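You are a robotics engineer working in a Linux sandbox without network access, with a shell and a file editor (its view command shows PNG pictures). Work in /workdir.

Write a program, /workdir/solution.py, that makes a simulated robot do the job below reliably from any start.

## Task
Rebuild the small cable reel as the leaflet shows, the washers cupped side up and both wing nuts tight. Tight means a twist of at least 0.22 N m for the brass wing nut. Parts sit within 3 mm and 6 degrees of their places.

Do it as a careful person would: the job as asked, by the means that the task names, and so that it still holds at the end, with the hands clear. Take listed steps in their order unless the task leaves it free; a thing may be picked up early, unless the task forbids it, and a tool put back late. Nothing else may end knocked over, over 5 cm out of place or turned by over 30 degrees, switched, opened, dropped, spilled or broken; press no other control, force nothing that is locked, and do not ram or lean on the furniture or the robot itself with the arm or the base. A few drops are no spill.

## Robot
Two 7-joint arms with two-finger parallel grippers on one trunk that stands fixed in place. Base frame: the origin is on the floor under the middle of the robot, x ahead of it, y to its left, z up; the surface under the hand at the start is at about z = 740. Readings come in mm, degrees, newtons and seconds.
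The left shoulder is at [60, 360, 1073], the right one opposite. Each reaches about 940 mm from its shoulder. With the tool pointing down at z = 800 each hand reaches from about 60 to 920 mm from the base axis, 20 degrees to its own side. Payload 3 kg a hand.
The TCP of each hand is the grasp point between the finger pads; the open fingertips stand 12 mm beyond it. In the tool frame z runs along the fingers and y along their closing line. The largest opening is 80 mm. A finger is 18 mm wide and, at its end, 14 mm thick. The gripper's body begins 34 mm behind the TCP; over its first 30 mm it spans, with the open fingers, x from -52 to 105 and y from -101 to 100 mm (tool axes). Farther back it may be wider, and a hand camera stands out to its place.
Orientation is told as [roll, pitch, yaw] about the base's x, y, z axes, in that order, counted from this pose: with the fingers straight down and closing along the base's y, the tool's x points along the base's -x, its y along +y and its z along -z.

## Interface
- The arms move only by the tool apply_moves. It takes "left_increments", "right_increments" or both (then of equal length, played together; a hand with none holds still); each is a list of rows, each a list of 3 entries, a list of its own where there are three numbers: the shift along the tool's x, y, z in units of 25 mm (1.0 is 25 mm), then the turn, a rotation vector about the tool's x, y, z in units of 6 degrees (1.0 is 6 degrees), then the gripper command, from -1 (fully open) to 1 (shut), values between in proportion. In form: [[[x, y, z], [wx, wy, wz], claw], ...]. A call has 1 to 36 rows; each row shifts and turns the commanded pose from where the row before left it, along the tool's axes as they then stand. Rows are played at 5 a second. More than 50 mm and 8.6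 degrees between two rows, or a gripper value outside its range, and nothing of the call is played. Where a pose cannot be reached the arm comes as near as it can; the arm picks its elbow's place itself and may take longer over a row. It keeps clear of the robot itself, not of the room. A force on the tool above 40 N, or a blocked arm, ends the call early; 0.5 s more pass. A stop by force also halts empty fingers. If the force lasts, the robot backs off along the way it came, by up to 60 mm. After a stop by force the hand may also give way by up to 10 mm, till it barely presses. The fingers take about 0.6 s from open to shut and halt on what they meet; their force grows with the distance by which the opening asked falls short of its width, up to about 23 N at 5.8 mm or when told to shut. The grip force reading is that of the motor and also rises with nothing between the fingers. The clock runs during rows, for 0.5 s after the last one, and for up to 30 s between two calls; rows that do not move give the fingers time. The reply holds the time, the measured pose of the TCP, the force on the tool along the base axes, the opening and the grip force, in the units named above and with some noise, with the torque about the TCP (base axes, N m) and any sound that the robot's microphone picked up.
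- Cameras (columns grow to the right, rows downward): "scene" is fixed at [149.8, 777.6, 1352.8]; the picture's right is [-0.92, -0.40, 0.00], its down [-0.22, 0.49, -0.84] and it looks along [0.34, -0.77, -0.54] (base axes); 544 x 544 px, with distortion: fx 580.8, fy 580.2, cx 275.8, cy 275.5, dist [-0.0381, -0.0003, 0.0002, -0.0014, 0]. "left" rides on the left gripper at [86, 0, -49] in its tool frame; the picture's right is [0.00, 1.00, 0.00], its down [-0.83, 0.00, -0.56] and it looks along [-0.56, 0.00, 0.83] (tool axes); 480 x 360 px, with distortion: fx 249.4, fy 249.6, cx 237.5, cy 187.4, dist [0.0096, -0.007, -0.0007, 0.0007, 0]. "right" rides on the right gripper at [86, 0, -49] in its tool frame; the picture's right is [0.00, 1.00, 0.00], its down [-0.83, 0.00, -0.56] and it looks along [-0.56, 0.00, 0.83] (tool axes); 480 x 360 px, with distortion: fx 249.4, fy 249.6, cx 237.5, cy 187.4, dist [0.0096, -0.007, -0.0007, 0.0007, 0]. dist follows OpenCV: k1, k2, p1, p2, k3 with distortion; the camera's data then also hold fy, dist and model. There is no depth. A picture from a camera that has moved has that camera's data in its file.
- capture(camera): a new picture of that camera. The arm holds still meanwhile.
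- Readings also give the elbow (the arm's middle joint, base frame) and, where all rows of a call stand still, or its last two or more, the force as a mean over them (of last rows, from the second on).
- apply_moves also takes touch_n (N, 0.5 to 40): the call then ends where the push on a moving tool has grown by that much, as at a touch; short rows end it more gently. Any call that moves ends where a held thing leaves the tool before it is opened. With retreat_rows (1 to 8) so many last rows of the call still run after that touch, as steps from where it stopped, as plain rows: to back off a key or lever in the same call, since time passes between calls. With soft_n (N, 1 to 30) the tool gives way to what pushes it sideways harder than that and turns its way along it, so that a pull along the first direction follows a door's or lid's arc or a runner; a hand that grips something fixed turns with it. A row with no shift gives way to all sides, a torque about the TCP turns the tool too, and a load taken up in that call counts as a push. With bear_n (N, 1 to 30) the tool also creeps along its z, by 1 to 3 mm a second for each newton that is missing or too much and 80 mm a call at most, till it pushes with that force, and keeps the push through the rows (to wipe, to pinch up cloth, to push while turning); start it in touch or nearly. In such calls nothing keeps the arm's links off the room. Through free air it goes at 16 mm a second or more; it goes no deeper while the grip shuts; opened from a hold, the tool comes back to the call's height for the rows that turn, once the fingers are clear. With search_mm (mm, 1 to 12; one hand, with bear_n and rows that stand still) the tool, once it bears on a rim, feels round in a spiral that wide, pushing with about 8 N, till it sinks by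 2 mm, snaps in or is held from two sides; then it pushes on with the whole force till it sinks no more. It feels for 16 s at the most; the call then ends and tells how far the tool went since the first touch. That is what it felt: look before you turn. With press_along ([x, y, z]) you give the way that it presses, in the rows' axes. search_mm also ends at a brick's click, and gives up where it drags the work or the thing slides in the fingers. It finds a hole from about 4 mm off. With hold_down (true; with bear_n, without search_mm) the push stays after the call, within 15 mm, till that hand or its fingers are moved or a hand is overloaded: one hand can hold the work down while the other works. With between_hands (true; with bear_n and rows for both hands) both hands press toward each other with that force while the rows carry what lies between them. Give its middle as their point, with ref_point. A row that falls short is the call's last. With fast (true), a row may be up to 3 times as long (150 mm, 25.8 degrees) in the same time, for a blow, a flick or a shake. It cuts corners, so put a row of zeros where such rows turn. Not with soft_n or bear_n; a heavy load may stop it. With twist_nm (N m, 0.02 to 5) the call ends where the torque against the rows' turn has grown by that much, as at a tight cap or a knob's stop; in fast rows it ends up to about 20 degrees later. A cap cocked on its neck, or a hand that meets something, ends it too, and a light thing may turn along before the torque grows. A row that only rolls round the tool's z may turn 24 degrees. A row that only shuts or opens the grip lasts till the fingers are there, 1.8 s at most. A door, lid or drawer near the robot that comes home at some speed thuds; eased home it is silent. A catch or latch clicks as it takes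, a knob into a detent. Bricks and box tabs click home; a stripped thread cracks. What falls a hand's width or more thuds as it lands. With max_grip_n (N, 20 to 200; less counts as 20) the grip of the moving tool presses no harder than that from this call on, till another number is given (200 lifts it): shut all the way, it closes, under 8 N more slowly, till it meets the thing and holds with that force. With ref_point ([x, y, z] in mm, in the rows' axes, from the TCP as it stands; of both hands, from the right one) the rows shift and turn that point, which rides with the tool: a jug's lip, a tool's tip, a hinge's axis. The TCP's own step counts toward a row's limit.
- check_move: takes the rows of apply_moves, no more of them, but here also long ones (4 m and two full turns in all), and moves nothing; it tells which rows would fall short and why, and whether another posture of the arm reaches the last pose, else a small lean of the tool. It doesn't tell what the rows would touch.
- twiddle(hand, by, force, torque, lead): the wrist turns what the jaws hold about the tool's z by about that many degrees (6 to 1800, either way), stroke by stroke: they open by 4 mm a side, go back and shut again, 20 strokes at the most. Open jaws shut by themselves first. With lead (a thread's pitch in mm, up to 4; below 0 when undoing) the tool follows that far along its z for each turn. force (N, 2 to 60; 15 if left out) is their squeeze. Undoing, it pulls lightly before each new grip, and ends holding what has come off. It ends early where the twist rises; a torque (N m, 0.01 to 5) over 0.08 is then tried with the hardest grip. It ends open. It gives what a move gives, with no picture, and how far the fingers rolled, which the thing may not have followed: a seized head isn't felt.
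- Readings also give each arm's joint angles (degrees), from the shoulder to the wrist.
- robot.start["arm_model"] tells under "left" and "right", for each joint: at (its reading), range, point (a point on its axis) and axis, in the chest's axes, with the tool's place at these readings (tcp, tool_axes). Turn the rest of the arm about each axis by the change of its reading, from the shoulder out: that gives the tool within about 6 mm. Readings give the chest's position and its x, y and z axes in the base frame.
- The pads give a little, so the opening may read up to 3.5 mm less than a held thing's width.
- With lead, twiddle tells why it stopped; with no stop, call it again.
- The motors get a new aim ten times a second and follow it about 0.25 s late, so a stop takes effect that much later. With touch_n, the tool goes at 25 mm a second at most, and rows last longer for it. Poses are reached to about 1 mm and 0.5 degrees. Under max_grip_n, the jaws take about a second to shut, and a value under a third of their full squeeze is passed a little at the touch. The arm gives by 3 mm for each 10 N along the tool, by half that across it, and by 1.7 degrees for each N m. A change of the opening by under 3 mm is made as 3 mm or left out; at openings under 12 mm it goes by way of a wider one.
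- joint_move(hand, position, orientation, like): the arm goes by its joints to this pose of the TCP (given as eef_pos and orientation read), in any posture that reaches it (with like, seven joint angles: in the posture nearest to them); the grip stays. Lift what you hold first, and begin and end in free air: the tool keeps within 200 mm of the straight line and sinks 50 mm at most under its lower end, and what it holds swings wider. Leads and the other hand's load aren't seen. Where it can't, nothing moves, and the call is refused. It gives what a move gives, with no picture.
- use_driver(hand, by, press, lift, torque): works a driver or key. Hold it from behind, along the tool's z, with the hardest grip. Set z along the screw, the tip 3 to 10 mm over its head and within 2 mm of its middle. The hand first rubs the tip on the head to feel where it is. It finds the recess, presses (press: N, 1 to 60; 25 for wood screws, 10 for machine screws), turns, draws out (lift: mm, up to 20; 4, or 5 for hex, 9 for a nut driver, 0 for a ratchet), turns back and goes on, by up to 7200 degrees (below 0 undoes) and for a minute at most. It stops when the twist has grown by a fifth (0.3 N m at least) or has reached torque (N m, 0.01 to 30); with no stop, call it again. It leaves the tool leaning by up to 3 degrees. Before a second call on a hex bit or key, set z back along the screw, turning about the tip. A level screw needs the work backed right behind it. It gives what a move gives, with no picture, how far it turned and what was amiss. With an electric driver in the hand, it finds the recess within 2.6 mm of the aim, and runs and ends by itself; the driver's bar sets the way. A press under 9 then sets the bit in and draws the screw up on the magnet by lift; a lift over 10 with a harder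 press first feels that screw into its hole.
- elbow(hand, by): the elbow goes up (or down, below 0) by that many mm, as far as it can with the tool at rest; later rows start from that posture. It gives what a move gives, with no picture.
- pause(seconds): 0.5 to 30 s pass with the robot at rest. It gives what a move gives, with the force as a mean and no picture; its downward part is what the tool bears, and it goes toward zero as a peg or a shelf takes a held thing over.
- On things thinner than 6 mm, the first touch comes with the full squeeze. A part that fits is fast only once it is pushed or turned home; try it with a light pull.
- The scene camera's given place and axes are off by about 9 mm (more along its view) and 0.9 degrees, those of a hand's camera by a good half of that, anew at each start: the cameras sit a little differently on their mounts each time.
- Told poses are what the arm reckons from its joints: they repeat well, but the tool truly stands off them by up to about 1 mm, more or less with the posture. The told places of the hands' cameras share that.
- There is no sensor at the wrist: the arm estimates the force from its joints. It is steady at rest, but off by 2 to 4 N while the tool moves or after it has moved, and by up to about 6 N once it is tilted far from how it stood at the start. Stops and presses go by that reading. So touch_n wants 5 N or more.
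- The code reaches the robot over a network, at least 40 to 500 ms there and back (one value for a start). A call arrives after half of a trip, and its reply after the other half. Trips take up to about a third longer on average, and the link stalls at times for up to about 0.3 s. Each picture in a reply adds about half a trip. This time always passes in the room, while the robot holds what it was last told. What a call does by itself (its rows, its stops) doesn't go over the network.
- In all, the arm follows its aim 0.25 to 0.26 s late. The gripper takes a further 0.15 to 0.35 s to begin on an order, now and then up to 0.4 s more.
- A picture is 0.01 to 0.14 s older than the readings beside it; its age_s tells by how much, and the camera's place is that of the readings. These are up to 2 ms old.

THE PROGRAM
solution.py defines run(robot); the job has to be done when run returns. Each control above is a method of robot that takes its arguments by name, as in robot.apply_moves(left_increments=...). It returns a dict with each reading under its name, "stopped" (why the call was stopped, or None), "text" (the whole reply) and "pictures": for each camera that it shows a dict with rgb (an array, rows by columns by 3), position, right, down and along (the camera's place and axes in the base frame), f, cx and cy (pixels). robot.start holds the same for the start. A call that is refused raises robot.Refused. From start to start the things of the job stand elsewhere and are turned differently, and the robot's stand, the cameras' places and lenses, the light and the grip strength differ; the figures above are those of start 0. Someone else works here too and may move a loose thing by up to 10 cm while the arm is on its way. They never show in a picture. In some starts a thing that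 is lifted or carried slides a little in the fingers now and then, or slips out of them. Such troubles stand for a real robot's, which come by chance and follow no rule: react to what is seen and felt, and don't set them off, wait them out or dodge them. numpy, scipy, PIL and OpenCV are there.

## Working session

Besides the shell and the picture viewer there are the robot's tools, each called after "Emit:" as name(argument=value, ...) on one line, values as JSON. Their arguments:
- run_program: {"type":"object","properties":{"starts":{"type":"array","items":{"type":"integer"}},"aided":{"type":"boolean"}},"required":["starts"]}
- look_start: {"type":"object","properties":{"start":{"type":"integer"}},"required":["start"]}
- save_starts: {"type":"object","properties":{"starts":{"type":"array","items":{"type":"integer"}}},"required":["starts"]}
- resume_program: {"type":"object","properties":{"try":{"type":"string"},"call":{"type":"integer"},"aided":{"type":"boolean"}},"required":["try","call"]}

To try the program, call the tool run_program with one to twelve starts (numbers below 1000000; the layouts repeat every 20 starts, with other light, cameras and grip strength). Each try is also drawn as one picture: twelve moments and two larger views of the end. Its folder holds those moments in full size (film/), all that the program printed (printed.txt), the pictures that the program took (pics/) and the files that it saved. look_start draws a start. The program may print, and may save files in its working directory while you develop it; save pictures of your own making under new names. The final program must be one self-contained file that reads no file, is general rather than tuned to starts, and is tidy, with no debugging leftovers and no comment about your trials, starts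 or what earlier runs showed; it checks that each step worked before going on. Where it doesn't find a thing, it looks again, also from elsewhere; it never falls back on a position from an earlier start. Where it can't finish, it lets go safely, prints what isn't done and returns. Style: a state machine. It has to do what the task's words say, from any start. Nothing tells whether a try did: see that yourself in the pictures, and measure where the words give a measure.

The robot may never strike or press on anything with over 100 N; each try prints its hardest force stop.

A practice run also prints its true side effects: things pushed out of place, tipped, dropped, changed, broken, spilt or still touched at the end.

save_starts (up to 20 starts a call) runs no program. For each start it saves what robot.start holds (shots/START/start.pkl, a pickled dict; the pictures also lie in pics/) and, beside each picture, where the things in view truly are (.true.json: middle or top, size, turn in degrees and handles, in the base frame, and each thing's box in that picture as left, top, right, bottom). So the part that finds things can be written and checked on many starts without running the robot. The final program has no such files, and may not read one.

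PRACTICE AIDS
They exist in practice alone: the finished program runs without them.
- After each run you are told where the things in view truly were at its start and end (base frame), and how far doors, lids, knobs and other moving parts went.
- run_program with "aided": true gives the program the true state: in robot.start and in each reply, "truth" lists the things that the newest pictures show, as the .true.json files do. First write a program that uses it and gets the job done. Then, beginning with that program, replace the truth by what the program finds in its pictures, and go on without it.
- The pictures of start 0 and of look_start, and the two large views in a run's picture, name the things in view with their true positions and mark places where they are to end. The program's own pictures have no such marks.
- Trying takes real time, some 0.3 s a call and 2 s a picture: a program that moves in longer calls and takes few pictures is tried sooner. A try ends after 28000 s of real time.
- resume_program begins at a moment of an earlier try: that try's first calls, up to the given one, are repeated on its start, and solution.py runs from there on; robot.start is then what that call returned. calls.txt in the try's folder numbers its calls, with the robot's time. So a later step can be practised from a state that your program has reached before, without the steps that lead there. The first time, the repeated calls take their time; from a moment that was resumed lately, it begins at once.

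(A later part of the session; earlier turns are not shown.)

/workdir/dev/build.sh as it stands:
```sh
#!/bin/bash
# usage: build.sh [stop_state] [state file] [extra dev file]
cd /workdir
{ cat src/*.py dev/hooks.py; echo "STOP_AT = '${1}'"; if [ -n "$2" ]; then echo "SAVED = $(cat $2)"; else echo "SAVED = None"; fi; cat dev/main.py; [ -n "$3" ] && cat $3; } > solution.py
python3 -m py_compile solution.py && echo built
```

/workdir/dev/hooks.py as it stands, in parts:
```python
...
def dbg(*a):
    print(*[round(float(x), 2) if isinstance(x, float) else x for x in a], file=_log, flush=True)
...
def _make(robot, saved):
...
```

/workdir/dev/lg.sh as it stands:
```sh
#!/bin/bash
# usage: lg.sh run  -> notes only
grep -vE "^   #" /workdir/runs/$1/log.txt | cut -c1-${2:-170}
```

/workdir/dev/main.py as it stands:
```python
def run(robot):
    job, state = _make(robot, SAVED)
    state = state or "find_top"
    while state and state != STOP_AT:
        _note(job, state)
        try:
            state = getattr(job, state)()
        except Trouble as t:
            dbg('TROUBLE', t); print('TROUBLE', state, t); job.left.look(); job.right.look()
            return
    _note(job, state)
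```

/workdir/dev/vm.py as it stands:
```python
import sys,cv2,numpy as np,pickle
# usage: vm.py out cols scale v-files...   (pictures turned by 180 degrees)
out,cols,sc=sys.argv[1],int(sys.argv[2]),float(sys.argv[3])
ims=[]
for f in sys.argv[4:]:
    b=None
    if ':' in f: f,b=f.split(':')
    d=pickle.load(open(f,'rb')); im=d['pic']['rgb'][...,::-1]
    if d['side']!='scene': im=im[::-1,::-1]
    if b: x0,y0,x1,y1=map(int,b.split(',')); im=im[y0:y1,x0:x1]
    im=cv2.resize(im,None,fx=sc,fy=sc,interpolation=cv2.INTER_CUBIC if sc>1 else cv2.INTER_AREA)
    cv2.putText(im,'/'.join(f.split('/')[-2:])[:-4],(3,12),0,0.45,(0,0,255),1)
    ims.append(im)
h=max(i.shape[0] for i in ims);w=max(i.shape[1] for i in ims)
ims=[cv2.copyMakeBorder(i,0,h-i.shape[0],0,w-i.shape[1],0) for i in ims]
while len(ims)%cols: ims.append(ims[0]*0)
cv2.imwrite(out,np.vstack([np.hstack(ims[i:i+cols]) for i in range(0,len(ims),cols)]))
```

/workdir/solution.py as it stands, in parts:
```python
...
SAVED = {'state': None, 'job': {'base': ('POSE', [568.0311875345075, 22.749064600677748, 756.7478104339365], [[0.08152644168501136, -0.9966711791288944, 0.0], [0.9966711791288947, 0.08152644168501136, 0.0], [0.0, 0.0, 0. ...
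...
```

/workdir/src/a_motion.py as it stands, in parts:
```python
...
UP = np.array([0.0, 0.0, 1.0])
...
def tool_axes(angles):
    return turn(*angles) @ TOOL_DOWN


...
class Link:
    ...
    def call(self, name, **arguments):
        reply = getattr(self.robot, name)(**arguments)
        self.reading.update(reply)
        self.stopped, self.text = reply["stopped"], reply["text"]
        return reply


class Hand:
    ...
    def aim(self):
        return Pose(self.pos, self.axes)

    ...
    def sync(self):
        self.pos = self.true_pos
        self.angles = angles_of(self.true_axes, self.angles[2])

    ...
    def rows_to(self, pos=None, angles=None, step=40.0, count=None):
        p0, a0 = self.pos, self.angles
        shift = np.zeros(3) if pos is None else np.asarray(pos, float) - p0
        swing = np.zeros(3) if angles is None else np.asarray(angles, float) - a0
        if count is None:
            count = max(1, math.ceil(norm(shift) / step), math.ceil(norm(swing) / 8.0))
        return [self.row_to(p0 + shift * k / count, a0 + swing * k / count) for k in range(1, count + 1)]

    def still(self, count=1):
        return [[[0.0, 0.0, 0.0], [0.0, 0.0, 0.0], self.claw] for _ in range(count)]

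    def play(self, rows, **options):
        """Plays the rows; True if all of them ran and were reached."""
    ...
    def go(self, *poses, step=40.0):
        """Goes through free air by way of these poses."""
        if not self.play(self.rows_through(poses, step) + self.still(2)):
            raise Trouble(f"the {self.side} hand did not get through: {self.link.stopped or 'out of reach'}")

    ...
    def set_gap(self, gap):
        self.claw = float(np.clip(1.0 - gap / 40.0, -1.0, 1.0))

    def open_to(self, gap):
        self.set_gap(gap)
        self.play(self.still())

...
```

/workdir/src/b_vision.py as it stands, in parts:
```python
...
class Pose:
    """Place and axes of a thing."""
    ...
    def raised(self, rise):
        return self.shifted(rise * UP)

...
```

```bash
cd /workdir && cut -c1-250 runs/021_start1/log.txt | grep -v "capture" | sed 's/ j\[.*e\[/ e[/' | sed "s/'loose ', //; s/'bolted', //; s/'brass ', //"
```

```text
   #252 t589.7 apply r n4 p[570.7,57.1,942.4] o[0.7,0.6,-88.7] F[0.1,-1.3,-1.3] T[0.09,0.0,-0.1] g0.0/27.6 e[195,-186,1314] 
   #253 t597.5 apply r n35 p[550.5,-70.5,871.3] o[0.0,-68.3,80.2] F[-1.1,-0.1,2.4] T[-0.15,-0.06,0.13] g0.0/28.3 e[253,-300,1330] 
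   #254 t599.9 apply r n7 p[550.8,-70.2,861.9] o[0.0,-68.3,80.2] F[-0.7,0.7,3.4] T[-0.13,-0.08,0.11] g0.0/28.1 e[259,-298,1324] {'touch_n': 5.0}
      >> stopped in row 7 (right hand): the force on the tool changed by as much as was asked; the commanded pose now lies on the row's line, as far along as the tool got
touch [0.43 0.1  0.06]
   #255 t601.4 apply r n3 p[551.4,-69.9,860.4] o[-0.8,-68.1,80.9] F[-0.6,0.6,10.1] T[0.05,-0.04,0.13] g0.0/27.9 e[260,-297,1324] 
   T [([567.0, 22.0, 805.0], -96.0, 2), ([566.0, 19.0, 845.0], -96.0, 3), ([570.0, 53.0, 865.0], 2.0, 2)]
   #257 t605.2 apply l n13 p[571.5,56.9,903.5] o[-0.3,-0.1,1.7] F[0.1,-1.3,0.9] T[0.05,-0.01,-0.13] g24.0/0.0 e[243,302,1337] 
   T [([567.0, 22.0, 805.0], -96.0, 2), ([566.0, 19.0, 845.0], -96.0, 3), ([570.0, 53.0, 865.0], 2.0, 2)]
   #259 t607.7 apply l n6 p[570.4,57.1,873.4] o[0.1,0.1,2.2] F[-0.4,2.1,1.5] T[-0.29,0.03,-0.05] g24.0/0.1 e[257,297,1325] 
   #261 t616.0 apply l n35 p[570.7,57.5,873.6] o[0.2,0.2,135.4] F[0.8,-0.5,0.3] T[-0.09,0.12,-0.11] g24.2/0.5 e[314,400,1275] {'twist_nm': 0.45}
   T [([567.0, 24.0, 803.0], -96.0, 0), ([567.0, 23.0, 843.0], -96.0, 1), ([570.0, 57.0, 862.0], -179.0, 0)]
   #263 t618.0 apply l n1 p[570.5,57.4,873.8] o[0.2,0.2,135.3] F[0.4,0.6,0.9] T[-0.05,0.12,-0.14] g50.2/0.0 e[313,400,1275] 
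   #264 t625.1 apply l n31 p[570.7,57.5,873.2] o[0.2,0.1,2.6] F[0.7,0.1,0.7] T[-0.12,0.17,-0.07] g50.2/0.1 e[258,297,1325] 
   #265 t626.6 apply l n1 p[570.6,57.5,873.2] o[0.2,0.1,2.6] F[0.6,0.0,0.4] T[-0.12,0.16,-0.08] g24.2/0.0 e[258,297,1325] 
   #266 t628.6 apply l n6 p[571.1,57.0,873.6] o[0.4,0.1,-44.7] F[0.5,-0.7,-0.2] T[-0.09,0.23,0.02] g24.2/0.3 e[268,316,1321] 
   #267 t637.2 apply l n35 p[570.5,57.1,873.6] o[0.4,0.2,135.6] F[0.2,-0.3,1.9] T[-0.14,0.04,-0.12] g24.9/0.7 e[315,403,1272] {'twist_nm': 0.45}
   T [([567.0, 23.0, 804.0], -96.0, 1), ([567.0, 22.0, 843.0], -96.0, 1), ([570.0, 56.0, 862.0], -1.0, 1)]
   #269 t639.0 apply l n1 p[570.7,57.6,873.6] o[0.4,0.2,135.6] F[-0.4,-0.2,1.7] T[-0.04,0.03,-0.15] g49.9/0.0 e[315,404,1272] 
   #270 t646.0 apply l n31 p[570.6,57.3,873.3] o[0.1,0.2,2.6] F[0.0,0.1,0.3] T[-0.08,0.04,-0.05] g49.9/0.0 e[257,296,1325] 
   #271 t647.5 apply l n1 p[570.4,57.3,873.4] o[0.1,0.2,2.6] F[-0.4,-1.1,0.4] T[0.02,0.0,-0.04] g24.0/0.1 e[257,296,1326] 
   #272 t649.5 apply l n6 p[570.8,57.0,873.1] o[0.3,0.1,-44.5] F[0.8,-0.6,0.5] T[-0.1,0.1,-0.08] g24.2/0.3 e[268,315,1321] 
   #273 t655.2 apply l n35 p[571.3,57.6,872.8] o[0.3,-0.1,-124.6] F[-0.3,0.8,-0.3] T[-0.1,0.02,0.1] g22.4/3.7 e[288,351,1307] {'twist_nm': 0.45}
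      >> stopped in row 15 (left hand): the torque grew by the amount asked; the commanded pose is now the measured one
   T [([567.0, 25.0, 803.0], -97.0, 0), ([568.0, 24.0, 843.0], -97.0, 0), ([571.0, 58.0, 861.0], -80.0, 0)]
   #275 t657.5 apply l n5 p[571.8,57.0,872.7] o[0.3,0.1,-129.5] F[-0.1,0.8,1.0] T[-0.24,0.07,0.17] g22.7/4.5 e[289,353,1306] 
   T [([568.0, 24.0, 803.0], -97.0, 0), ([568.0, 24.0, 843.0], -97.0, 0), ([572.0, 58.0, 861.0], -84.0, 0)]
   #277 t659.8 apply l n5 p[571.8,56.9,872.7] o[0.3,0.1,-134.3] F[-2.3,0.0,1.6] T[-0.23,-0.16,0.15] g22.7/4.6 e[291,355,1304] 
   T [([568.0, 24.0, 803.0], -98.0, 0), ([567.0, 24.0, 843.0], -97.0, 0), ([572.0, 58.0, 861.0], -89.0, 0)]
   #279 t662.0 apply l n5 p[571.8,57.2,872.7] o[0.3,0.1,-139.3] F[-0.3,0.4,1.1] T[-0.13,0.02,0.18] g23.1/5.5 e[292,358,1303] 
   T [([567.0, 24.0, 803.0], -98.0, 0), ([567.0, 24.0, 843.0], -98.0, 0), ([572.0, 58.0, 861.0], -94.0, 0)]
   #281 t664.2 apply l n5 p[571.3,57.1,872.7] o[0.4,0.1,-144.4] F[1.8,-1.0,0.1] T[-0.12,0.05,0.18] g23.1/6.2 e[293,360,1302] 
   T [([566.0, 24.0, 803.0], -100.0, 0), ([566.0, 24.0, 843.0], -100.0, 0), ([572.0, 58.0, 861.0], -99.0, 0)]
   #283 t666.4 apply l n5 p[571.5,56.8,872.7] o[0.4,0.1,-149.2] F[-1.4,-1.7,-1.0] T[0.18,-0.12,0.13] g23.1/6.2 e[294,363,1301] 
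   T [([566.0, 24.0, 803.0], -101.0, 0), ([565.0, 24.0, 843.0], -100.0, 0), ([572.0, 58.0, 861.0], -103.0, 0)]
   #285 t668.5 apply l n5 p[571.6,57.5,872.6] o[0.4,0.1,-154.6] F[3.0,0.6,0.4] T[0.01,0.22,0.11] g23.3/6.7 e[295,366,1299] 
   T [([565.0, 25.0, 803.0], -102.0, 0), ([564.0, 25.0, 843.0], -102.0, 0), ([572.0, 58.0, 861.0], -109.0, 0)]
   #287 t670.8 apply l n5 p[571.0,56.4,872.5] o[0.5,0.0,-159.3] F[-0.6,-1.5,-0.1] T[0.0,0.01,0.1] g23.3/7.1 e[297,368,1298] 
   T [([563.0, 24.0, 803.0], -104.0, 0), ([563.0, 24.0, 843.0], -104.0, 0), ([572.0, 57.0, 861.0], -113.0, 0)]
   #289 t673.1 apply l n5 p[571.8,56.9,872.5] o[0.5,0.0,-164.3] F[-0.1,-0.5,-0.2] T[0.06,0.03,0.04] g23.1/5.6 e[298,370,1296] 
   T [([562.0, 26.0, 803.0], -108.0, 0), ([561.0, 25.0, 843.0], -108.0, 0), ([573.0, 58.0, 861.0], -119.0, 0)]
   #291 t675.4 apply l n5 p[570.7,56.8,872.7] o[0.5,0.0,-169.5] F[0.0,0.3,-0.2] T[-0.09,0.14,0.09] g23.1/5.6 e[299,373,1295] 
   T [([559.0, 26.0, 803.0], -113.0, 0), ([558.0, 26.0, 843.0], -112.0, 0), ([572.0, 58.0, 861.0], -124.0, 0)]
   #293 t677.6 apply l n5 p[571.2,56.5,872.7] o[0.5,0.0,-174.6] F[1.1,-0.9,-0.7] T[-0.04,0.1,0.18] g23.1/5.0 e[301,375,1293] 
   T [([557.0, 27.0, 803.0], -117.0, 0), ([556.0, 27.0, 843.0], -116.0, 0), ([572.0, 57.0, 861.0], -129.0, 0)]
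   #295 t679.9 apply l n5 p[570.7,57.5,872.8] o[0.5,0.0,-179.5] F[0.8,0.6,0.1] T[0.04,0.25,0.07] g22.9/5.2 e[302,378,1292] 
   T [([554.0, 29.0, 803.0], -121.0, 0), ([554.0, 29.0, 843.0], -121.0, 0), ([572.0, 58.0, 861.0], -134.0, 0)]
   #297 t682.1 apply l n5 p[571.2,56.3,872.5] o[0.6,0.0,175.4] F[0.5,0.0,0.0] T[-0.06,0.14,0.12] g23.1/5.5 e[304,380,1290] 
   T [([553.0, 29.0, 803.0], -125.0, 0), ([552.0, 30.0, 843.0], -125.0, 0), ([572.0, 57.0, 861.0], -139.0, 0)]
   #299 t684.4 apply l n5 p[570.9,57.3,872.7] o[0.5,0.1,170.3] F[1.5,-1.0,-0.1] T[0.05,0.14,0.07] g22.9/5.1 e[305,383,1288] 
   T [([550.0, 32.0, 803.0], -130.0, 0), ([550.0, 32.0, 843.0], -130.0, 0), ([572.0, 58.0, 861.0], -144.0, 0)]
   #301 t686.6 apply l n5 p[570.8,56.8,872.8] o[0.5,0.1,165.4] F[1.2,-0.4,-0.4] T[-0.07,0.18,0.15] g22.9/5.0 e[306,385,1286] 
   T [([548.0, 33.0, 803.0], -134.0, 0), ([548.0, 33.0, 843.0], -134.0, 0), ([572.0, 57.0, 861.0], -149.0, 0)]
   #303 t688.8 apply l n5 p[570.9,56.8,872.8] o[0.4,0.1,160.5] F[1.6,-0.1,0.2] T[-0.06,0.22,0.16] g22.9/5.2 e[307,388,1284] 
   T [([547.0, 35.0, 803.0], -139.0, 0), ([546.0, 35.0, 843.0], -138.0, 0), ([572.0, 57.0, 861.0], -154.0, 0)]
   #305 t691.0 apply l n5 p[571.0,56.5,872.9] o[0.4,0.1,155.6] F[1.8,-0.7,0.3] T[-0.13,0.21,0.24] g23.1/5.8 e[309,389,1283] 
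   T [([546.0, 36.0, 803.0], -142.0, 0), ([545.0, 37.0, 843.0], -142.0, 0), ([573.0, 57.0, 861.0], -159.0, 0)]
```

```bash
cd /workdir && python3 dev/vm.py m.png 1 2.2 runs/021_start1/v260.pkl:90,60,500,420
```

```text
(no output)
```

View /workdir/m.png

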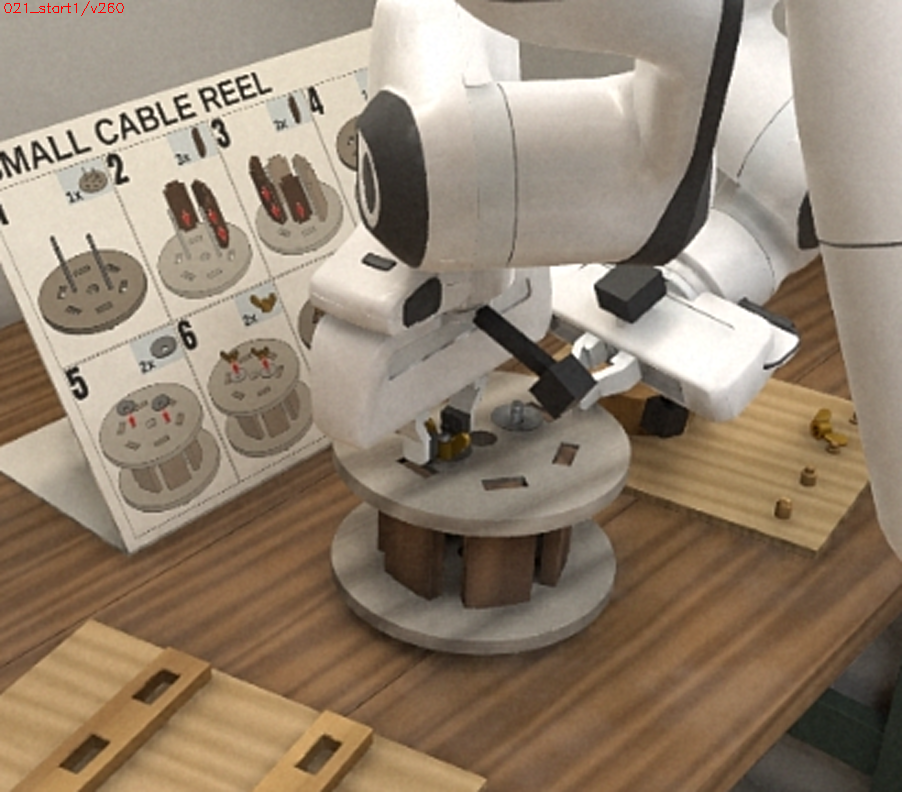

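```bash
cd /workdir && cat > dev/s3.py <<'EOF'
def tt(job, side='right'):
    r = job.link.call('capture', camera=side)
    dbg('   T', [(t['centre'], t['yaw'], t['tilt']) for t in r['truth'] if ('wing nut' in t['name'] and t['centre'][2] > 800) or 'bolted' in t['name']])
def run(robot):
    job, state = _make(robot, SAVED)
    h = job.right
    h.angles[2] = -88; h.sync(); 
    z = 852 + 6 + 12
    for k in range(4):
        h.set_gap(52)
        h.go(Pose((570.3, 57.6, z), tool_axes((0, 0, 182 - 10))))
        h.open_to(0)
        h.go(h.aim.raised(-6))
        z -= 0.7
        if not h.play(h.rows_to(h.pos - UP, h.angles - (0, 0, 180), count=30) + h.still(3), twist_nm=0.45):
            break
        h.go(h.aim.raised(6))
        h.open_to(52)
        tt(job)
    tt(job)
    h.go(h.aim.raised(-7))
    for k in range(20):
        h.play(h.rows_to(angles=h.angles - (0, 0, 6), count=2) + h.still(3))
        tt(job)
EOF
dev/build.sh "" runs/015_start1/state251.txt dev/s3.py
```

```text
built
```

Emit:
resume_program(try="016_start1", call=256, aided=true)

```text
start 1: the program ran to its end; ended at 691 s after 60 calls; force stops 0; side effects: rl nut1 is still touched; picture: runs/022_start1/film.png
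truly, at the start (base frame, mm): bolted reel flange middle [568.0, 23.0, 803.0], turned -95.0 degrees; reel stave middle [476.0, 373.0, 801.0], turned 12.0 degrees; reel stave middle [491.0, 307.0, 801.0], turned 12.0 degrees; reel stave middle [505.0, 240.0, 801.0], turned 12.0 degrees; reel stave middle [594.0, 398.0, 801.0], turned 12.0 degrees; reel stave middle [608.0, 332.0, 801.0], turned 12.0 degrees; reel stave middle [622.0, 265.0, 801.0], turned 12.0 degrees; loose reel flange middle [599.0, -234.0, 790.0], turned -82.0 degrees; cupped washer middle [432.0, -174.0, 761.0], turned -82.0 degrees; cupped washer middle [439.0, -225.0, 761.0], turned -82.0 degrees; brass wing nut middle [463.0, -297.0, 757.0], turned -34.0 degrees; brass wing nut middle [525.0, -340.0, 757.0], turned 143.0 degrees; stave board middle [549.0, 319.0, 750.0], turned -78.0 degrees; leaflet middle [854.0, -38.0, 873.0], turned -91.0 degrees; flange board middle [554.0, -240.0, 762.0], turned -82.0 degrees
truly, at the end (base frame, mm): bolted reel flange middle [538.0, 57.0, 803.0], turned -176.0 degrees; reel stave middle [504.0, 105.0, 797.0], turned -55.0 degrees; reel stave middle [563.0, 109.0, 797.0], turned -115.0 degrees; reel stave middle [596.0, 62.0, 797.0], turned -175.0 degrees; reel stave middle [571.0, 9.0, 797.0], turned 125.0 degrees; reel stave middle [513.0, 5.0, 797.0], turned 65.0 degrees; reel stave middle [480.0, 52.0, 797.0], turned -175.0 degrees; loose reel flange middle [538.0, 57.0, 843.0], turned -175.0 degrees; cupped washer middle [504.0, 54.0, 851.0], turned 171.0 degrees; cupped washer middle [572.0, 60.0, 851.0], turned 171.0 degrees; brass wing nut middle [463.0, -298.0, 757.0], turned -31.0 degrees; brass wing nut middle [572.0, 59.0, 861.0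], turned -164.0 degrees; stave board middle [549.0, 319.0, 750.0], turned -78.0 degrees; leaflet middle [854.0, -38.0, 873.0], turned -91.0 degrees; flange board middle [555.0, -241.0, 762.0], turned -82.0 degrees
```

```bash
cd /workdir && cut -c1-250 runs/022_start1/log.txt | grep -v "capture" | sed 's/ j\[.*//; s/ t[0-9.]* apply r//' | awk '/   T /{printf "%s\n",$0;next}{printf "\n%s",$0}' | grep -v '^$'
```

```text
   #252 n35 p[570.6,57.2,869.6] o[-0.3,-0.1,172.3] F[-0.3,-0.1,0.1] T[0.04,-0.1,-0.08] g52.1/0.1
   #253 n1 p[570.6,57.4,869.7] o[-0.3,-0.1,172.3] F[-0.3,0.5,0.2] T[0.0,-0.13,-0.07] g14.5/36.8
   #254 n3 p[570.6,57.4,869.7] o[-0.3,0.0,172.2] F[-4.3,-3.3,12.2] T[-0.1,-0.06,-0.12] g14.5/37.1
   #255 n33 p[570.3,57.7,868.9] o[0.2,-0.3,-7.7] F[-4.5,-2.9,10.5] T[0.02,-0.06,-0.17] g13.9/36.9
   #256 n3 p[570.3,57.6,868.9] o[0.2,-0.3,-7.7] F[-2.6,1.5,-0.5] T[0.11,-0.17,-0.19] g13.9/37.4
   #257 n1 p[570.5,57.1,869.7] o[0.2,-0.3,-7.7] F[-0.7,-0.4,-1.7] T[0.08,-0.08,-0.17] g51.9/0.0   T [([567.0, 24.0, 803.0], -96.0, 0), ([570.0, 58.0, 862.0], -167.0, 0)]
   #259 n25 p[570.6,57.0,869.5] o[-0.4,0.2,172.1] F[0.5,-0.1,0.3] T[-0.01,0.08,0.0] g51.9/0.1
   #260 n1 p[570.5,57.2,869.5] o[-0.1,0.0,172.1] F[0.3,-0.3,0.5] T[-0.06,0.05,-0.03] g13.9/37.0
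   #261 n3 p[570.5,57.3,869.5] o[-0.1,0.1,172.1] F[-3.5,-4.0,12.2] T[-0.11,0.14,-0.05] g13.9/36.2
   #262 n33 p[571.1,57.4,868.5] o[0.3,-0.4,-7.6] F[0.0,-0.7,8.2] T[-0.18,0.17,-0.04] g13.9/36.8
   #263 n3 p[570.7,57.0,868.6] o[0.3,-0.3,-7.7] F[0.7,-0.3,-0.2] T[-0.03,0.04,-0.03] g13.9/37.0
   #264 n1 p[571.0,57.1,868.7] o[0.1,-0.1,-7.7] F[0.2,-0.1,-0.3] T[-0.11,0.01,0.02] g51.9/0.0   T [([567.0, 24.0, 803.0], -96.0, 0), ([570.0, 57.0, 861.0], 15.0, 0)]
   #266 n25 p[570.7,57.3,868.8] o[-0.1,0.2,172.4] F[0.5,-1.0,0.4] T[0.07,-0.01,-0.1] g51.9/0.0
   #267 n1 p[570.7,57.1,868.9] o[-0.1,0.2,172.4] F[0.1,-1.6,0.3] T[0.07,0.0,-0.08] g13.9/36.7
   #268 n3 p[570.7,57.3,868.9] o[-0.1,0.2,172.4] F[-3.1,-4.5,11.9] T[-0.06,0.11,-0.1] g13.9/37.2
   #269 n33 p[570.8,57.9,868.2] o[-0.3,0.0,104.3] F[0.1,-1.4,0.2] T[0.04,-0.16,0.0] g14.1/36.9
      >> stopped in row 12 (right hand): the torque grew by the amount asked; the commanded pose is now the measured one   T [([567.0, 24.0, 803.0], -96.0, 0), ([570.0, 58.0, 861.0], -48.0, 0)]
   #271 n3 p[570.6,58.3,868.2] o[-0.4,0.0,104.5] F[-4.1,-4.8,13.0] T[-0.02,-0.02,0.08] g14.1/37.6
   #272 n5 p[571.1,58.9,867.9] o[-0.4,-0.1,99.0] F[-2.3,-1.4,12.0] T[-0.09,0.18,0.17] g14.3/37.2   T [([566.0, 25.0, 803.0], -97.0, 0), ([571.0, 59.0, 861.0], -52.0, 0)]
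   #274 n5 p[571.2,58.9,867.9] o[-0.3,-0.1,93.1] F[-3.6,-1.6,12.2] T[-0.05,-0.08,0.22] g14.3/36.8   T [([566.0, 25.0, 803.0], -97.0, 0), ([571.0, 59.0, 861.0], -57.0, 0)]
   #276 n5 p[571.2,58.9,867.9] o[-0.4,-0.3,87.2] F[-4.5,-3.2,14.2] T[0.05,0.1,0.34] g14.3/36.6   T [([566.0, 25.0, 803.0], -97.0, 0), ([571.0, 59.0, 861.0], -63.0, 0)]
   #278 n5 p[571.4,59.2,867.9] o[-0.4,-0.4,81.1] F[-4.4,-2.9,13.6] T[-0.03,0.17,0.42] g14.3/37.2   T [([566.0, 26.0, 803.0], -98.0, 0), ([571.0, 59.0, 861.0], -69.0, 0)]
   #280 n5 p[571.9,59.5,867.9] o[-0.4,-0.4,75.4] F[-0.3,0.9,10.8] T[0.09,-0.06,0.42] g14.5/37.2   T [([567.0, 26.0, 803.0], -98.0, 0), ([572.0, 60.0, 861.0], -74.0, 0)]
   #282 n5 p[572.1,59.2,867.9] o[-0.2,-0.3,69.4] F[-1.2,-0.3,12.2] T[0.04,0.13,0.67] g14.5/37.5   T [([566.0, 26.0, 803.0], -99.0, 0), ([572.0, 60.0, 861.0], -80.0, 0)]
   #284 n5 p[572.4,59.0,868.1] o[-0.3,-0.2,63.1] F[-0.3,-1.3,12.1] T[0.16,0.05,0.34] g14.5/37.2   T [([564.0, 26.0, 803.0], -103.0, 0), ([572.0, 59.0, 861.0], -86.0, 0)]
   #286 n5 p[572.0,59.5,868.0] o[-0.2,-0.2,57.3] F[-1.3,-1.2,11.4] T[-0.18,-0.08,0.39] g14.5/37.4   T [([560.0, 28.0, 803.0], -109.0, 0), ([572.0, 60.0, 861.0], -92.0, 0)]
   #288 n5 p[572.1,59.4,868.0] o[-0.2,-0.2,51.1] F[0.0,-0.1,10.2] T[0.16,0.01,0.37] g14.5/36.8   T [([557.0, 29.0, 803.0], -115.0, 0), ([572.0, 60.0, 861.0], -98.0, 0)]
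   #290 n5 p[572.0,59.6,868.0] o[-0.1,-0.2,45.4] F[-1.3,-0.4,11.5] T[-0.01,-0.07,0.34] g14.5/37.1   T [([555.0, 30.0, 803.0], -120.0, 0), ([572.0, 60.0, 861.0], -104.0, 0)]
   #292 n5 p[572.7,59.6,868.1] o[-0.2,-0.4,39.2] F[-0.7,-0.3,11.9] T[0.02,-0.02,0.29] g14.5/37.2   T [([553.0, 32.0, 803.0], -126.0, 0), ([572.0, 60.0, 861.0], -110.0, 0)]
   #294 n5 p[572.2,59.4,868.1] o[-0.1,-0.3,33.1] F[1.5,0.4,10.3] T[0.0,0.12,0.33] g14.5/37.3   T [([549.0, 34.0, 803.0], -131.0, 0), ([572.0, 60.0, 861.0], -116.0, 0)]
   #296 n5 p[572.5,59.2,868.1] o[-0.1,-0.2,27.4] F[-0.2,-1.3,11.7] T[-0.07,-0.08,0.33] g14.5/36.9   T [([547.0, 36.0, 803.0], -137.0, 0), ([572.0, 59.0, 861.0], -122.0, 0)]
   #298 n5 p[572.5,59.3,868.1] o[0.0,-0.1,21.1] F[-0.1,-1.3,11.5] T[-0.01,0.0,0.49] g14.5/37.0   T [([545.0, 39.0, 803.0], -142.0, 0), ([572.0, 60.0, 861.0], -128.0, 0)]
   #300 n5 p[572.6,59.4,868.1] o[-0.1,-0.1,15.3] F[-1.5,-1.4,11.2] T[-0.01,-0.05,0.42] g14.5/36.6   T [([543.0, 42.0, 803.0], -148.0, 0), ([572.0, 60.0, 861.0], -134.0, 0)]
   #302 n5 p[572.3,59.0,868.1] o[0.0,0.0,9.0] F[-0.6,-1.0,11.3] T[0.02,0.04,0.4] g14.5/37.1   T [([541.0, 44.0, 803.0], -154.0, 0), ([572.0, 59.0, 861.0], -140.0, 0)]
   #304 n5 p[572.1,59.1,868.1] o[-0.1,0.0,3.2] F[-0.8,-1.7,11.1] T[0.04,-0.03,0.34] g14.5/36.9   T [([540.0, 47.0, 803.0], -159.0, 0), ([572.0, 59.0, 861.0], -146.0, 0)]
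   #306 n5 p[572.1,59.0,868.1] o[-0.1,-0.1,-2.9] F[-1.4,-0.6,11.6] T[-0.1,-0.03,0.32] g14.5/37.4   T [([539.0, 50.0, 803.0], -164.0, 0), ([572.0, 59.0, 861.0], -152.0, 0)]
   #308 n5 p[571.7,59.2,868.1] o[-0.1,0.0,-8.9] F[-2.4,0.4,12.9] T[-0.12,0.11,0.41] g14.5/37.2   T [([538.0, 54.0, 803.0], -170.0, 0), ([571.0, 60.0, 861.0], -158.0, 0)]
   #310 n5 p[572.1,58.9,868.1] o[-0.1,0.0,-14.8] F[-1.3,-0.8,12.0] T[0.02,0.02,0.32] g14.5/37.6   T [([538.0, 57.0, 803.0], -176.0, 0), ([572.0, 59.0, 861.0], -164.0, 0)]
```

```bash
cd /workdir && cat > dev/s3.py <<'EOF'
def tt(job, side='right'):
    r = job.link.call('capture', camera=side)
    dbg('   T', [(t['centre'], t['yaw'], t['tilt']) for t in r['truth'] if ('wing nut' in t['name'] and t['centre'][2] > 800) or 'bolted' in t['name']])
def run(robot):
    job, state = _make(robot, SAVED)
    h = job.right
    h.angles[2] = -15; h.sync(); 
    for push in (4, 6):
        h.go(h.aim.raised(-push))
        for k in range(6):
            h.play(h.rows_to(angles=h.angles - (0, 0, 6), count=2) + h.still(3 if k < 5 else 0))
            tt(job)
        job.link.call('pause', seconds=5)
EOF
dev/build.sh "" runs/015_start1/state251.txt dev/s3.py
```

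```text
built
```

Emit:
resume_program(try="022_start1", call=316, aided=true)

```text
start 1: the program ran to its end; ended at 731 s after 28 calls; force stops 0; side effects: rl nut1 is still touched; picture: runs/023_start1/film.png
truly, at the start (base frame, mm): bolted reel flange middle [568.0, 23.0, 803.0], turned -95.0 degrees; reel stave middle [476.0, 373.0, 801.0], turned 12.0 degrees; reel stave middle [491.0, 307.0, 801.0], turned 12.0 degrees; reel stave middle [505.0, 240.0, 801.0], turned 12.0 degrees; reel stave middle [594.0, 398.0, 801.0], turned 12.0 degrees; reel stave middle [608.0, 332.0, 801.0], turned 12.0 degrees; reel stave middle [622.0, 265.0, 801.0], turned 12.0 degrees; loose reel flange middle [599.0, -234.0, 790.0], turned -82.0 degrees; cupped washer middle [432.0, -174.0, 761.0], turned -82.0 degrees; cupped washer middle [439.0, -225.0, 761.0], turned -82.0 degrees; brass wing nut middle [463.0, -297.0, 757.0], turned -34.0 degrees; brass wing nut middle [525.0, -340.0, 757.0], turned 143.0 degrees; stave board middle [549.0, 319.0, 750.0], turned -78.0 degrees; leaflet middle [854.0, -38.0, 873.0], turned -91.0 degrees; flange board middle [554.0, -240.0, 762.0], turned -82.0 degrees
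truly, at the end (base frame, mm): bolted reel flange middle [548.0, 84.0, 803.0], turned 139.0 degrees; reel stave middle [558.0, 141.0, 797.0], turned -101.0 degrees; reel stave middle [603.0, 104.0, 797.0], turned -160.0 degrees; reel stave middle [592.0, 47.0, 797.0], turned 140.0 degrees; reel stave middle [537.0, 27.0, 797.0], turned 80.0 degrees; reel stave middle [493.0, 65.0, 797.0], turned 20.0 degrees; reel stave middle [504.0, 121.0, 797.0], turned 140.0 degrees; loose reel flange middle [548.0, 84.0, 843.0], turned 140.0 degrees; cupped washer middle [521.0, 106.0, 851.0], turned 127.0 degrees; cupped washer middle [574.0, 62.0, 851.0], turned 126.0 degrees; brass wing nut middle [463.0, -298.0, 757.0], turned -31.0 degrees; brass wing nut middle [574.0, 62.0, 861.0], turned 126.0 degrees; stave board middle [549.0, 319.0, 750.0], turned -78.0 degrees; leaflet middle [854.0, -38.0, 873.0], turned -91.0 degrees; flange board middle [555.0, -241.0, 762.0], turned -82.0 degrees
```

```bash
cd /workdir && cut -c1-250 runs/023_start1/log.txt | grep -v "capture\|pause l" | sed 's/ j\[.*//; s/ t[0-9.]* apply r//' | awk '/   T /{printf "%s\n",$0;next}{printf "\n%s",$0}' | grep -v '^$'
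```

```text
   #252 n3 p[572.1,59.1,867.9] o[-0.1,0.0,-14.9] F[-3.1,-3.0,19.7] T[-0.07,0.09,0.28] g14.5/36.8
   #253 n5 p[572.2,60.0,868.0] o[-0.1,0.0,-20.5] F[-1.5,-0.9,17.5] T[-0.42,0.09,0.62] g14.5/36.7   T [([538.0, 60.0, 803.0], -180.0, 0), ([572.0, 60.0, 861.0], -169.0, 0)]
   #255 n5 p[572.4,60.3,868.0] o[0.0,0.0,-26.4] F[-1.0,0.3,17.2] T[0.16,-0.15,0.57] g14.5/37.3   T [([538.0, 63.0, 803.0], 175.0, 0), ([572.0, 60.0, 861.0], -175.0, 0)]
   #257 n5 p[572.5,60.2,868.0] o[0.1,0.0,-32.5] F[-0.5,-0.1,18.6] T[-0.03,0.33,0.55] g14.5/36.8   T [([539.0, 66.0, 803.0], 170.0, 0), ([572.0, 60.0, 861.0], 179.0, 0)]
   #259 n5 p[572.9,60.2,868.0] o[0.2,0.0,-38.6] F[-0.4,-0.5,17.1] T[0.08,-0.29,0.37] g14.5/36.7   T [([540.0, 69.0, 803.0], 165.0, 0), ([572.0, 60.0, 861.0], 173.0, 0)]
   #261 n5 p[573.3,60.2,867.9] o[0.3,0.0,-44.8] F[-2.0,-1.1,17.7] T[-0.05,-0.33,0.4] g14.5/36.8   T [([541.0, 72.0, 803.0], 159.0, 0), ([573.0, 60.0, 861.0], 167.0, 0)]
   #263 n2 p[573.9,59.4,868.0] o[0.3,0.0,-50.3] F[0.8,-0.1,16.6] T[-0.04,-0.34,0.39] g14.5/36.9   T [([543.0, 74.0, 803.0], 155.0, 0), ([574.0, 60.0, 861.0], 161.0, 0)]
   #265 t710.7 pause r n0 p[573.9,59.4,868.0] o[0.3,0.0,-50.9] F[-3.1,-1.9,20.4] T[-0.1,-0.28,0.33] g14.5/36.4
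   #266 n3 p[573.9,59.4,868.0] o[0.5,0.0,-50.9] F[-2.5,-3.5,28.9] T[-0.05,-0.24,0.21] g14.5/37.0
   #267 n5 p[573.9,59.4,867.9] o[0.5,-0.1,-56.3] F[-2.5,-4.7,29.6] T[-0.11,-0.28,0.87] g14.7/37.2   T [([543.0, 75.0, 803.0], 154.0, 0), ([574.0, 60.0, 861.0], 156.0, 0)]
   #269 n5 p[573.9,59.5,867.9] o[0.5,0.0,-62.0] F[-0.5,-3.1,27.1] T[-0.34,-0.28,0.76] g15.0/37.0   T [([543.0, 75.0, 803.0], 154.0, 0), ([574.0, 60.0, 861.0], 150.0, 0)]
   #271 n5 p[573.7,60.9,867.7] o[0.3,-0.1,-68.4] F[-1.5,-0.6,28.1] T[-0.14,-0.11,0.77] g15.0/37.0   T [([544.0, 79.0, 803.0], 149.0, 0), ([573.0, 61.0, 861.0], 144.0, 0)]
   #273 n5 p[573.7,60.9,867.7] o[0.4,0.0,-73.6] F[-0.6,-2.0,29.0] T[-0.08,0.5,0.9] g15.0/37.0   T [([544.0, 79.0, 803.0], 149.0, 0), ([573.0, 61.0, 861.0], 139.0, 0)]
   #275 n5 p[575.7,60.7,867.9] o[0.6,0.1,-80.1] F[2.8,0.1,28.3] T[-0.07,0.05,0.73] g15.2/37.0   T [([548.0, 81.0, 803.0], 144.0, 0), ([575.0, 61.0, 861.0], 133.0, 0)]
   #277 n2 p[574.0,61.5,867.5] o[0.2,0.4,-86.2] F[1.4,0.7,27.1] T[-0.16,0.19,0.66] g15.4/37.1   T [([548.0, 84.0, 803.0], 139.0, 0), ([574.0, 62.0, 861.0], 127.0, 0)]
   #279 t730.8 pause r n0 p[574.0,61.3,867.3] o[0.2,0.4,-86.6] F[1.4,1.5,26.7] T[-0.11,0.2,0.47] g15.2/36.7
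```

```bash
cd /workdir && ls runs | tr '\n' ' '; dev/lg.sh 015_start1 | head -20; dev/lg.sh 014_start1 | tail -12; grep -n "" runs/012_start1/log.txt | cut -c1-175 | sed 's/ j\[.*//' | sed -n '1,200p' | grep -v capture | tail -75
```

```text
002_start0 003_start0 004_start0 005_start21 005_start22 005_start23 005_start25 005_start29 005_start30 005_start32 005_start35 005_start36 005_start37 005_start38 005_start39 006_start1 007_start1 008_start1 009_start1 009_start10 009_start16 010_start1 010_start10 010_start16 010_start3 011_start1 012_start1 013_start1 014_start1 015_start1 016_start1 017_start1 018_start1 019_start1 020_start1 021_start1 022_start1 023_start1 STATE find_tray after call 155
  tray [ 554.7  -241.18  749.  ] 7.8 0.96 [44.52  0.49  0.  ]
STATE take_washer after call 158
  washers [array([ 432.01, -175.1 ,  765.22]), array([ 438.99, -226.14,  765.41])]
  washer seen [ 439.06 -225.89  764.1 ] 1.0
  held washer [0.45 0.34 4.95] [ 0.04  0.01 -1.  ] 0.81
STATE set_washer after call 167
  held washer [0.5  0.25 4.9 ] [ 0.04  0.   -1.  ] 1.0
  reel seen [ 0.98 -0.61 -0.24] 0.41 0.92
  washer off [-0.11 -0.18 -7.38]
  held washer [0.53 0.41 4.6 ] [ 0.02  0.01 -1.  ] 0.47
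  washer placed [ 0.22 -0.04  0.05] 1.75 0.85
STATE take_washer after call 176
  washers [array([ 432.16, -174.85,  765.18])]
  washer seen [ 432.36 -174.03  764.09] 1.0
  held washer [0.82 0.25 4.52] [ 0.03  0.   -1.  ] 0.91
STATE set_washer after call 185
  held washer [0.99 0.2  4.4 ] [ 0.03  0.01 -1.  ] 0.75
  reel seen [-0.15  0.29  0.27] 0.05 0.92
      >> stopped in row 4 (right hand): the force on the tool changed by as much as was asked; the commanded pose now lies on the row's line, as far along as the tool got
[{'name': 'brass wing nut', 'centre': [461.0, -296.0, 757.0], 'size': [39.0, 16.0, 21.0], 'yaw': -33.0, 'tilt': 90, 'foot_top_z': [744.0, 769.0]}, {'name': 'brass wing nu
1:STATE take_top after call 115
2:   #116 t218.4 apply l n19 p[561.3,27.6,954.1] o[0.0,19.1,-33.6] F[-0.4,1.5,0.5] T[-0.35,-0.12,0.06] g54.3/0.1
4:  base seen [0.13 0.15 0.07] -0.0 1.0
5:  top plan 17.15 (0, array([123., 110.]), 8, 16, 241, 8, 9)
6:   #118 t221.4 apply l n8 p[538.7,-138.6,913.2] o[0.0,-8.1,-57.3] F[-1.6,0.5,1.3] T[-0.1,-0.22,0.07] g80.1/0.0
7:   #119 t226.0 apply r n19 p[661.1,-331.2,910.4] o[0.0,-15.8,123.0] F[-1.3,-0.3,-0.1] T[0.03,-0.19,0.02] g80.1/0.1
10:  top seen [-1.02  0.87 -0.39] [ 0.    0.   -0.21] 0.97
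11:  top seen [-0.35  0.08 -0.19] [ 0.    0.   -0.01] 0.94
12:   #122 t229.2 apply l n7 p[538.6,-138.6,815.5] o[0.0,-8.1,-57.3] F[-1.0,-0.8,0.5] T[0.0,-0.13,0.11] g80.1/0.2
13:   #122 t229.2 apply r n7 p[660.8,-332.4,813.3] o[0.0,-15.8,123.0] F[-0.2,-0.1,0.5] T[-0.06,-0.03,0.06] g80.1/0.0
14:   #123 t231.4 apply l n7 p[538.4,-139.0,791.1] o[0.0,-8.1,-57.3] F[0.2,-0.7,0.4] T[0.1,0.03,0.01] g80.1/0.0
15:   #123 t231.4 apply r n7 p[660.7,-332.3,788.7] o[0.0,-15.8,122.9] F[-2.1,0.2,0.5] T[-0.1,-0.18,0.05] g80.1/0.1
18:   #126 t234.2 apply l n6 p[543.7,-146.9,791.1] o[0.0,-8.1,-57.3] F[-0.5,0.9,-0.7] T[-0.14,-0.03,-0.01] g80.1/0.0
19:   #126 t234.2 apply r n6 p[655.2,-323.7,789.2] o[0.0,-15.8,123.0] F[0.7,-2.0,-0.9] T[0.12,-0.05,-0.18] g80.1/0.0
20:   #127 t235.8 apply l n3 p[544.3,-148.9,791.2] o[0.0,-8.1,-57.3] F[-0.3,0.3,0.6] T[-0.05,-0.1,0.03] g80.1/0.0
21:   #127 t235.8 apply r n3 p[654.9,-321.9,788.8] o[0.0,-15.8,123.0] F[0.4,-0.9,-0.7] T[-0.05,-0.07,-0.1] g80.1/0.1
22:   #128 t237.2 apply l n3 p[544.6,-149.5,791.0] o[0.0,-8.0,-57.4] F[-2.8,1.7,1.0] T[-0.01,-0.1,-0.02] g80.1/0.2
23:   #128 t237.2 apply r n3 p[654.6,-321.6,788.9] o[0.0,-15.8,122.8] F[2.4,-2.1,-1.3] T[-0.09,-0.07,-0.2] g80.1/0.1
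24:   #129 t238.6 apply l n3 p[544.7,-149.6,790.7] o[-0.1,-7.9,-57.4] F[-4.7,4.6,2.0] T[0.0,-0.09,-0.04] g80.1/0.1
25:   #129 t238.6 apply r n3 p[654.3,-321.6,789.4] o[-0.1,-15.7,122.6] F[4.5,-4.2,-1.3] T[-0.05,-0.04,-0.29] g80.1/0.1
26:   #130 t240.1 apply l n3 p[544.8,-149.8,790.5] o[-0.1,-7.8,-57.5] F[-6.2,6.8,3.4] T[0.01,-0.03,-0.09] g80.1/0.1
27:   #130 t240.1 apply r n3 p[654.1,-321.9,789.6] o[-0.1,-15.6,122.5] F[6.0,-5.6,-0.4] T[-0.03,-0.06,-0.32] g80.1/0.0
28:   #131 t241.9 apply l n5 p[544.9,-149.9,803.7] o[-0.1,-7.7,-57.5] F[-6.1,4.9,-1.1] T[0.1,-0.03,-0.16] g80.1/0.0
29:   #131 t241.9 apply r n5 p[654.0,-321.7,803.5] o[-0.1,-15.6,122.5] F[5.6,-6.0,-2.1] T[0.01,0.06,-0.3] g80.1/0.1
31:  top seen [0. 0. 0.] [0. 0. 0.] 0.0
33:  top seen [0. 0. 0.] [0. 0. 0.] 0.0
34:   #134 t245.2 apply l n8 p[544.8,-149.2,890.2] o[0.0,-7.6,-57.5] F[-7.0,6.0,-2.2] T[-0.05,-0.2,-0.21] g80.1/0.1
35:   #134 t245.2 apply r n8 p[654.1,-321.2,890.5] o[0.0,-15.6,122.5] F[5.4,-6.2,-2.1] T[-0.06,0.05,-0.26] g80.1/0.0
36:   #135 t248.2 apply l n11 p[538.5,-15.2,891.3] o[0.0,-7.8,-63.8] F[-3.3,2.5,1.4] T[0.25,0.14,-0.22] g80.1/0.2
37:   #135 t248.2 apply r n11 p[628.1,-198.1,889.6] o[0.2,-15.5,116.1] F[5.0,-5.1,-0.8] T[0.02,-0.07,-0.22] g80.1/0.0
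38:   #136 t251.2 apply l n11 p[533.1,118.4,891.4] o[0.1,-7.9,-70.3] F[-3.6,4.4,-0.1] T[0.14,-0.05,-0.31] g80.1/0.1
39:   #136 t251.2 apply r n11 p[601.7,-73.6,889.2] o[0.2,-15.9,109.6] F[2.9,-5.8,-2.1] T[0.01,-0.07,0.04] g80.1/0.0
41:  top seen [0. 0. 0.] [0. 0. 0.] 0.0
43:  top seen [0. 0. 0.] [0. 0. 0.] 0.0
44:   #139 t254.1 apply l n6 p[532.8,118.6,876.8] o[0.1,-7.8,-70.2] F[-3.9,7.2,1.3] T[-0.03,-0.1,-0.25] g80.1/0.2
45:   #139 t254.1 apply r n6 p[601.4,-73.3,874.4] o[0.2,-15.9,109.6] F[2.6,-7.4,0.8] T[0.03,-0.14,0.0] g80.1/0.1
47:  top seen [-0.06 -0.42 -0.84] [-0.59 -0.27  0.32] 0.97
49:  top seen [0. 0. 0.] [0. 0. 0.] 0.0
50:   #142 t256.6 apply l n4 p[532.8,118.1,872.7] o[0.1,-7.8,-70.2] F[-3.4,4.6,0.4] T[0.15,-0.12,-0.19] g80.1/0.0
51:   #142 t256.6 apply r n4 p[601.8,-73.5,870.6] o[0.2,-15.9,109.7] F[1.6,-5.7,0.6] T[-0.08,-0.16,0.1] g80.1/0.0
52:   #143 t258.2 apply l n4 p[533.2,118.4,869.6] o[0.1,-7.8,-70.3] F[-3.9,3.9,0.5] T[0.26,-0.12,-0.21] g80.1/0.1
53:   #143 t258.2 apply r n4 p[601.7,-73.3,867.5] o[0.2,-15.9,109.6] F[2.7,-6.0,-0.1] T[0.0,-0.04,0.03] g80.1/0.1
54:   #144 t259.9 apply l n4 p[533.2,118.3,866.5] o[0.1,-7.8,-70.3] F[-2.9,4.2,0.7] T[0.2,-0.01,-0.22] g80.1/0.0
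55:   #144 t259.9 apply r n4 p[601.8,-73.4,864.5] o[0.2,-15.9,109.6] F[2.5,-5.5,-0.7] T[-0.06,-0.09,0.09] g80.1/0.1
56:   #145 t261.6 apply l n4 p[533.1,118.2,862.3] o[0.1,-7.8,-70.2] F[-3.9,5.4,0.9] T[0.12,-0.08,-0.16] g80.1/0.0
57:   #145 t261.6 apply r n4 p[602.1,-73.5,860.4] o[0.2,-15.9,109.7] F[1.7,-6.4,0.0] T[0.01,-0.16,0.1] g80.1/0.1
58:   #146 t263.4 apply l n5 p[533.0,118.2,857.5] o[0.0,-7.8,-70.3] F[-2.0,3.6,-0.5] T[0.2,0.11,-0.22] g80.1/0.0
59:   #146 t263.4 apply r n5 p[601.8,-73.5,855.1] o[0.2,-15.9,109.6] F[2.8,-5.6,-0.5] T[0.01,-0.01,0.16] g80.1/0.0
60:   #147 t265.2 apply l n5 p[533.2,118.5,852.2] o[0.0,-7.8,-70.3] F[-4.6,5.7,0.3] T[-0.01,-0.13,-0.18] g80.1/0.1
61:   #147 t265.2 apply r n5 p[601.9,-73.2,850.2] o[0.2,-16.0,109.6] F[3.0,-5.3,1.5] T[0.03,0.02,0.16] g80.1/0.0
62:   #148 t267.0 apply l n5 p[533.0,118.2,847.1] o[0.1,-7.9,-70.3] F[-2.9,5.5,0.7] T[0.05,0.04,-0.14] g80.1/0.1
63:   #148 t267.0 apply r n5 p[601.4,-73.8,845.5] o[0.2,-16.0,109.6] F[3.9,-5.4,0.7] T[0.05,0.14,0.16] g80.1/0.1
64:   #149 t268.8 apply l n5 p[533.0,117.9,843.5] o[0.0,-7.9,-70.2] F[-2.3,5.7,3.1] T[0.03,0.1,-0.14] g80.1/0.0
65:   #149 t268.8 apply r n5 p[601.7,-73.7,841.3] o[0.1,-16.0,109.6] F[3.5,-4.4,1.5] T[0.05,0.05,0.04] g80.1/0.1
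68:   #152 t271.8 apply l n6 p[528.7,130.0,842.7] o[0.2,-8.1,-70.0] F[0.7,-1.1,1.7] T[0.18,0.0,-0.08] g80.1/0.0
69:   #152 t271.8 apply r n6 p[605.8,-85.7,840.8] o[0.1,-16.0,109.8] F[-1.1,1.2,1.3] T[-0.14,0.03,-0.13] g80.1/0.0
70:   #153 t273.8 apply l n6 p[528.4,130.1,922.7] o[0.2,-8.1,-70.0] F[2.1,-0.4,0.1] T[0.13,0.18,0.0] g80.1/0.1
71:   #153 t273.8 apply r n6 p[605.9,-85.3,920.8] o[0.1,-16.0,109.8] F[-0.3,-0.1,-0.5] T[0.04,0.06,-0.09] g80.1/0.1
73:  top seen [ 0.15 -0.33 -0.02] [-0.07 -0.1   0.3 ] 0.87
75:  top seen [ 0.99 -1.01  0.18] [ 0.1  -0.03  0.37] 0.87
76:STATE None after call 155
```

```bash
cd /workdir && dev/lg.sh 015_start1 | sed -n 20,45p; python3 dev/vm.py m.png 3 0.8 runs/012_start1/v{124,125,132,133,137,138,140,141,150}.pkl
```

```text
      >> stopped in row 4 (right hand): the force on the tool changed by as much as was asked; the commanded pose now lies on the row's line, as far along as the tool got
  washer off [-0.52  0.04  4.05]
  held washer [1.08 0.3  4.45] [ 0.02  0.01 -1.  ] 0.62
  washer placed [-0.82 -0.39 -0.16] 1.11 0.85
STATE find_nut after call 194
  nuts [array([ 461.88, -295.46,  757.  ]), array([ 523.15, -339.31,  757.  ])]
STATE take_nut after call 196
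  nut found [ 523.03 -338.93  755.99] 86.52 142.99 -0.31 0.018962407
  nut grip 11.05 [ 526.54 -334.07  761.  ] 36.68 False 0 1.35
  nut seen [ 0.23  0.34 -0.54] 0.025400007
      >> stopped in row 8 (right hand): the force on the tool changed by as much as was asked; the commanded pose now lies on the row's line, as far along as the tool got
  down [ 0.46 -0.11  0.3 ]
  held nut [15.49 -0.01  6.76] [-1.    0.02 -0.03] [0.01 0.95 0.32] 0.044987198
STATE stand_nut after call 208
  held nut [17.01 -0.01  5.88] [-1.    0.01 -0.05] [-0.01  0.94  0.33] 0.028253138
      >> stopped in row 5 (right hand): the force on the tool changed by as much as was asked; the commanded pose now lies on the row's line, as far along as the tool got
  down [ 0.25 -0.06  3.8 ]
STATE take_nut after call 215
  nut found [ 607.38 -233.26  791.46] 88.55 -75.26 -0.31 0.020624617
  nut grip -4.25 [ 601.59 -234.84  796.  ] 36.75 True 0 1.71
  nut seen [-0.93 -0.54  1.34] 0.01435445
      >> stopped in row 7 (right hand): the force on the tool changed by as much as was asked; the commanded pose now lies on the row's line, as far along as the tool got
  down [-0.23  0.66  0.2 ]
  held nut [-18.37   0.31   5.65] [ 1.    0.01 -0.  ] [ 0.01 -0.96  0.29] 0.06149367
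STATE stand_nut after call 227
  held nut [-17.07   0.15   4.42] [1.   0.02 0.04] [ 0.   -0.95  0.3 ] 0.048493195
```

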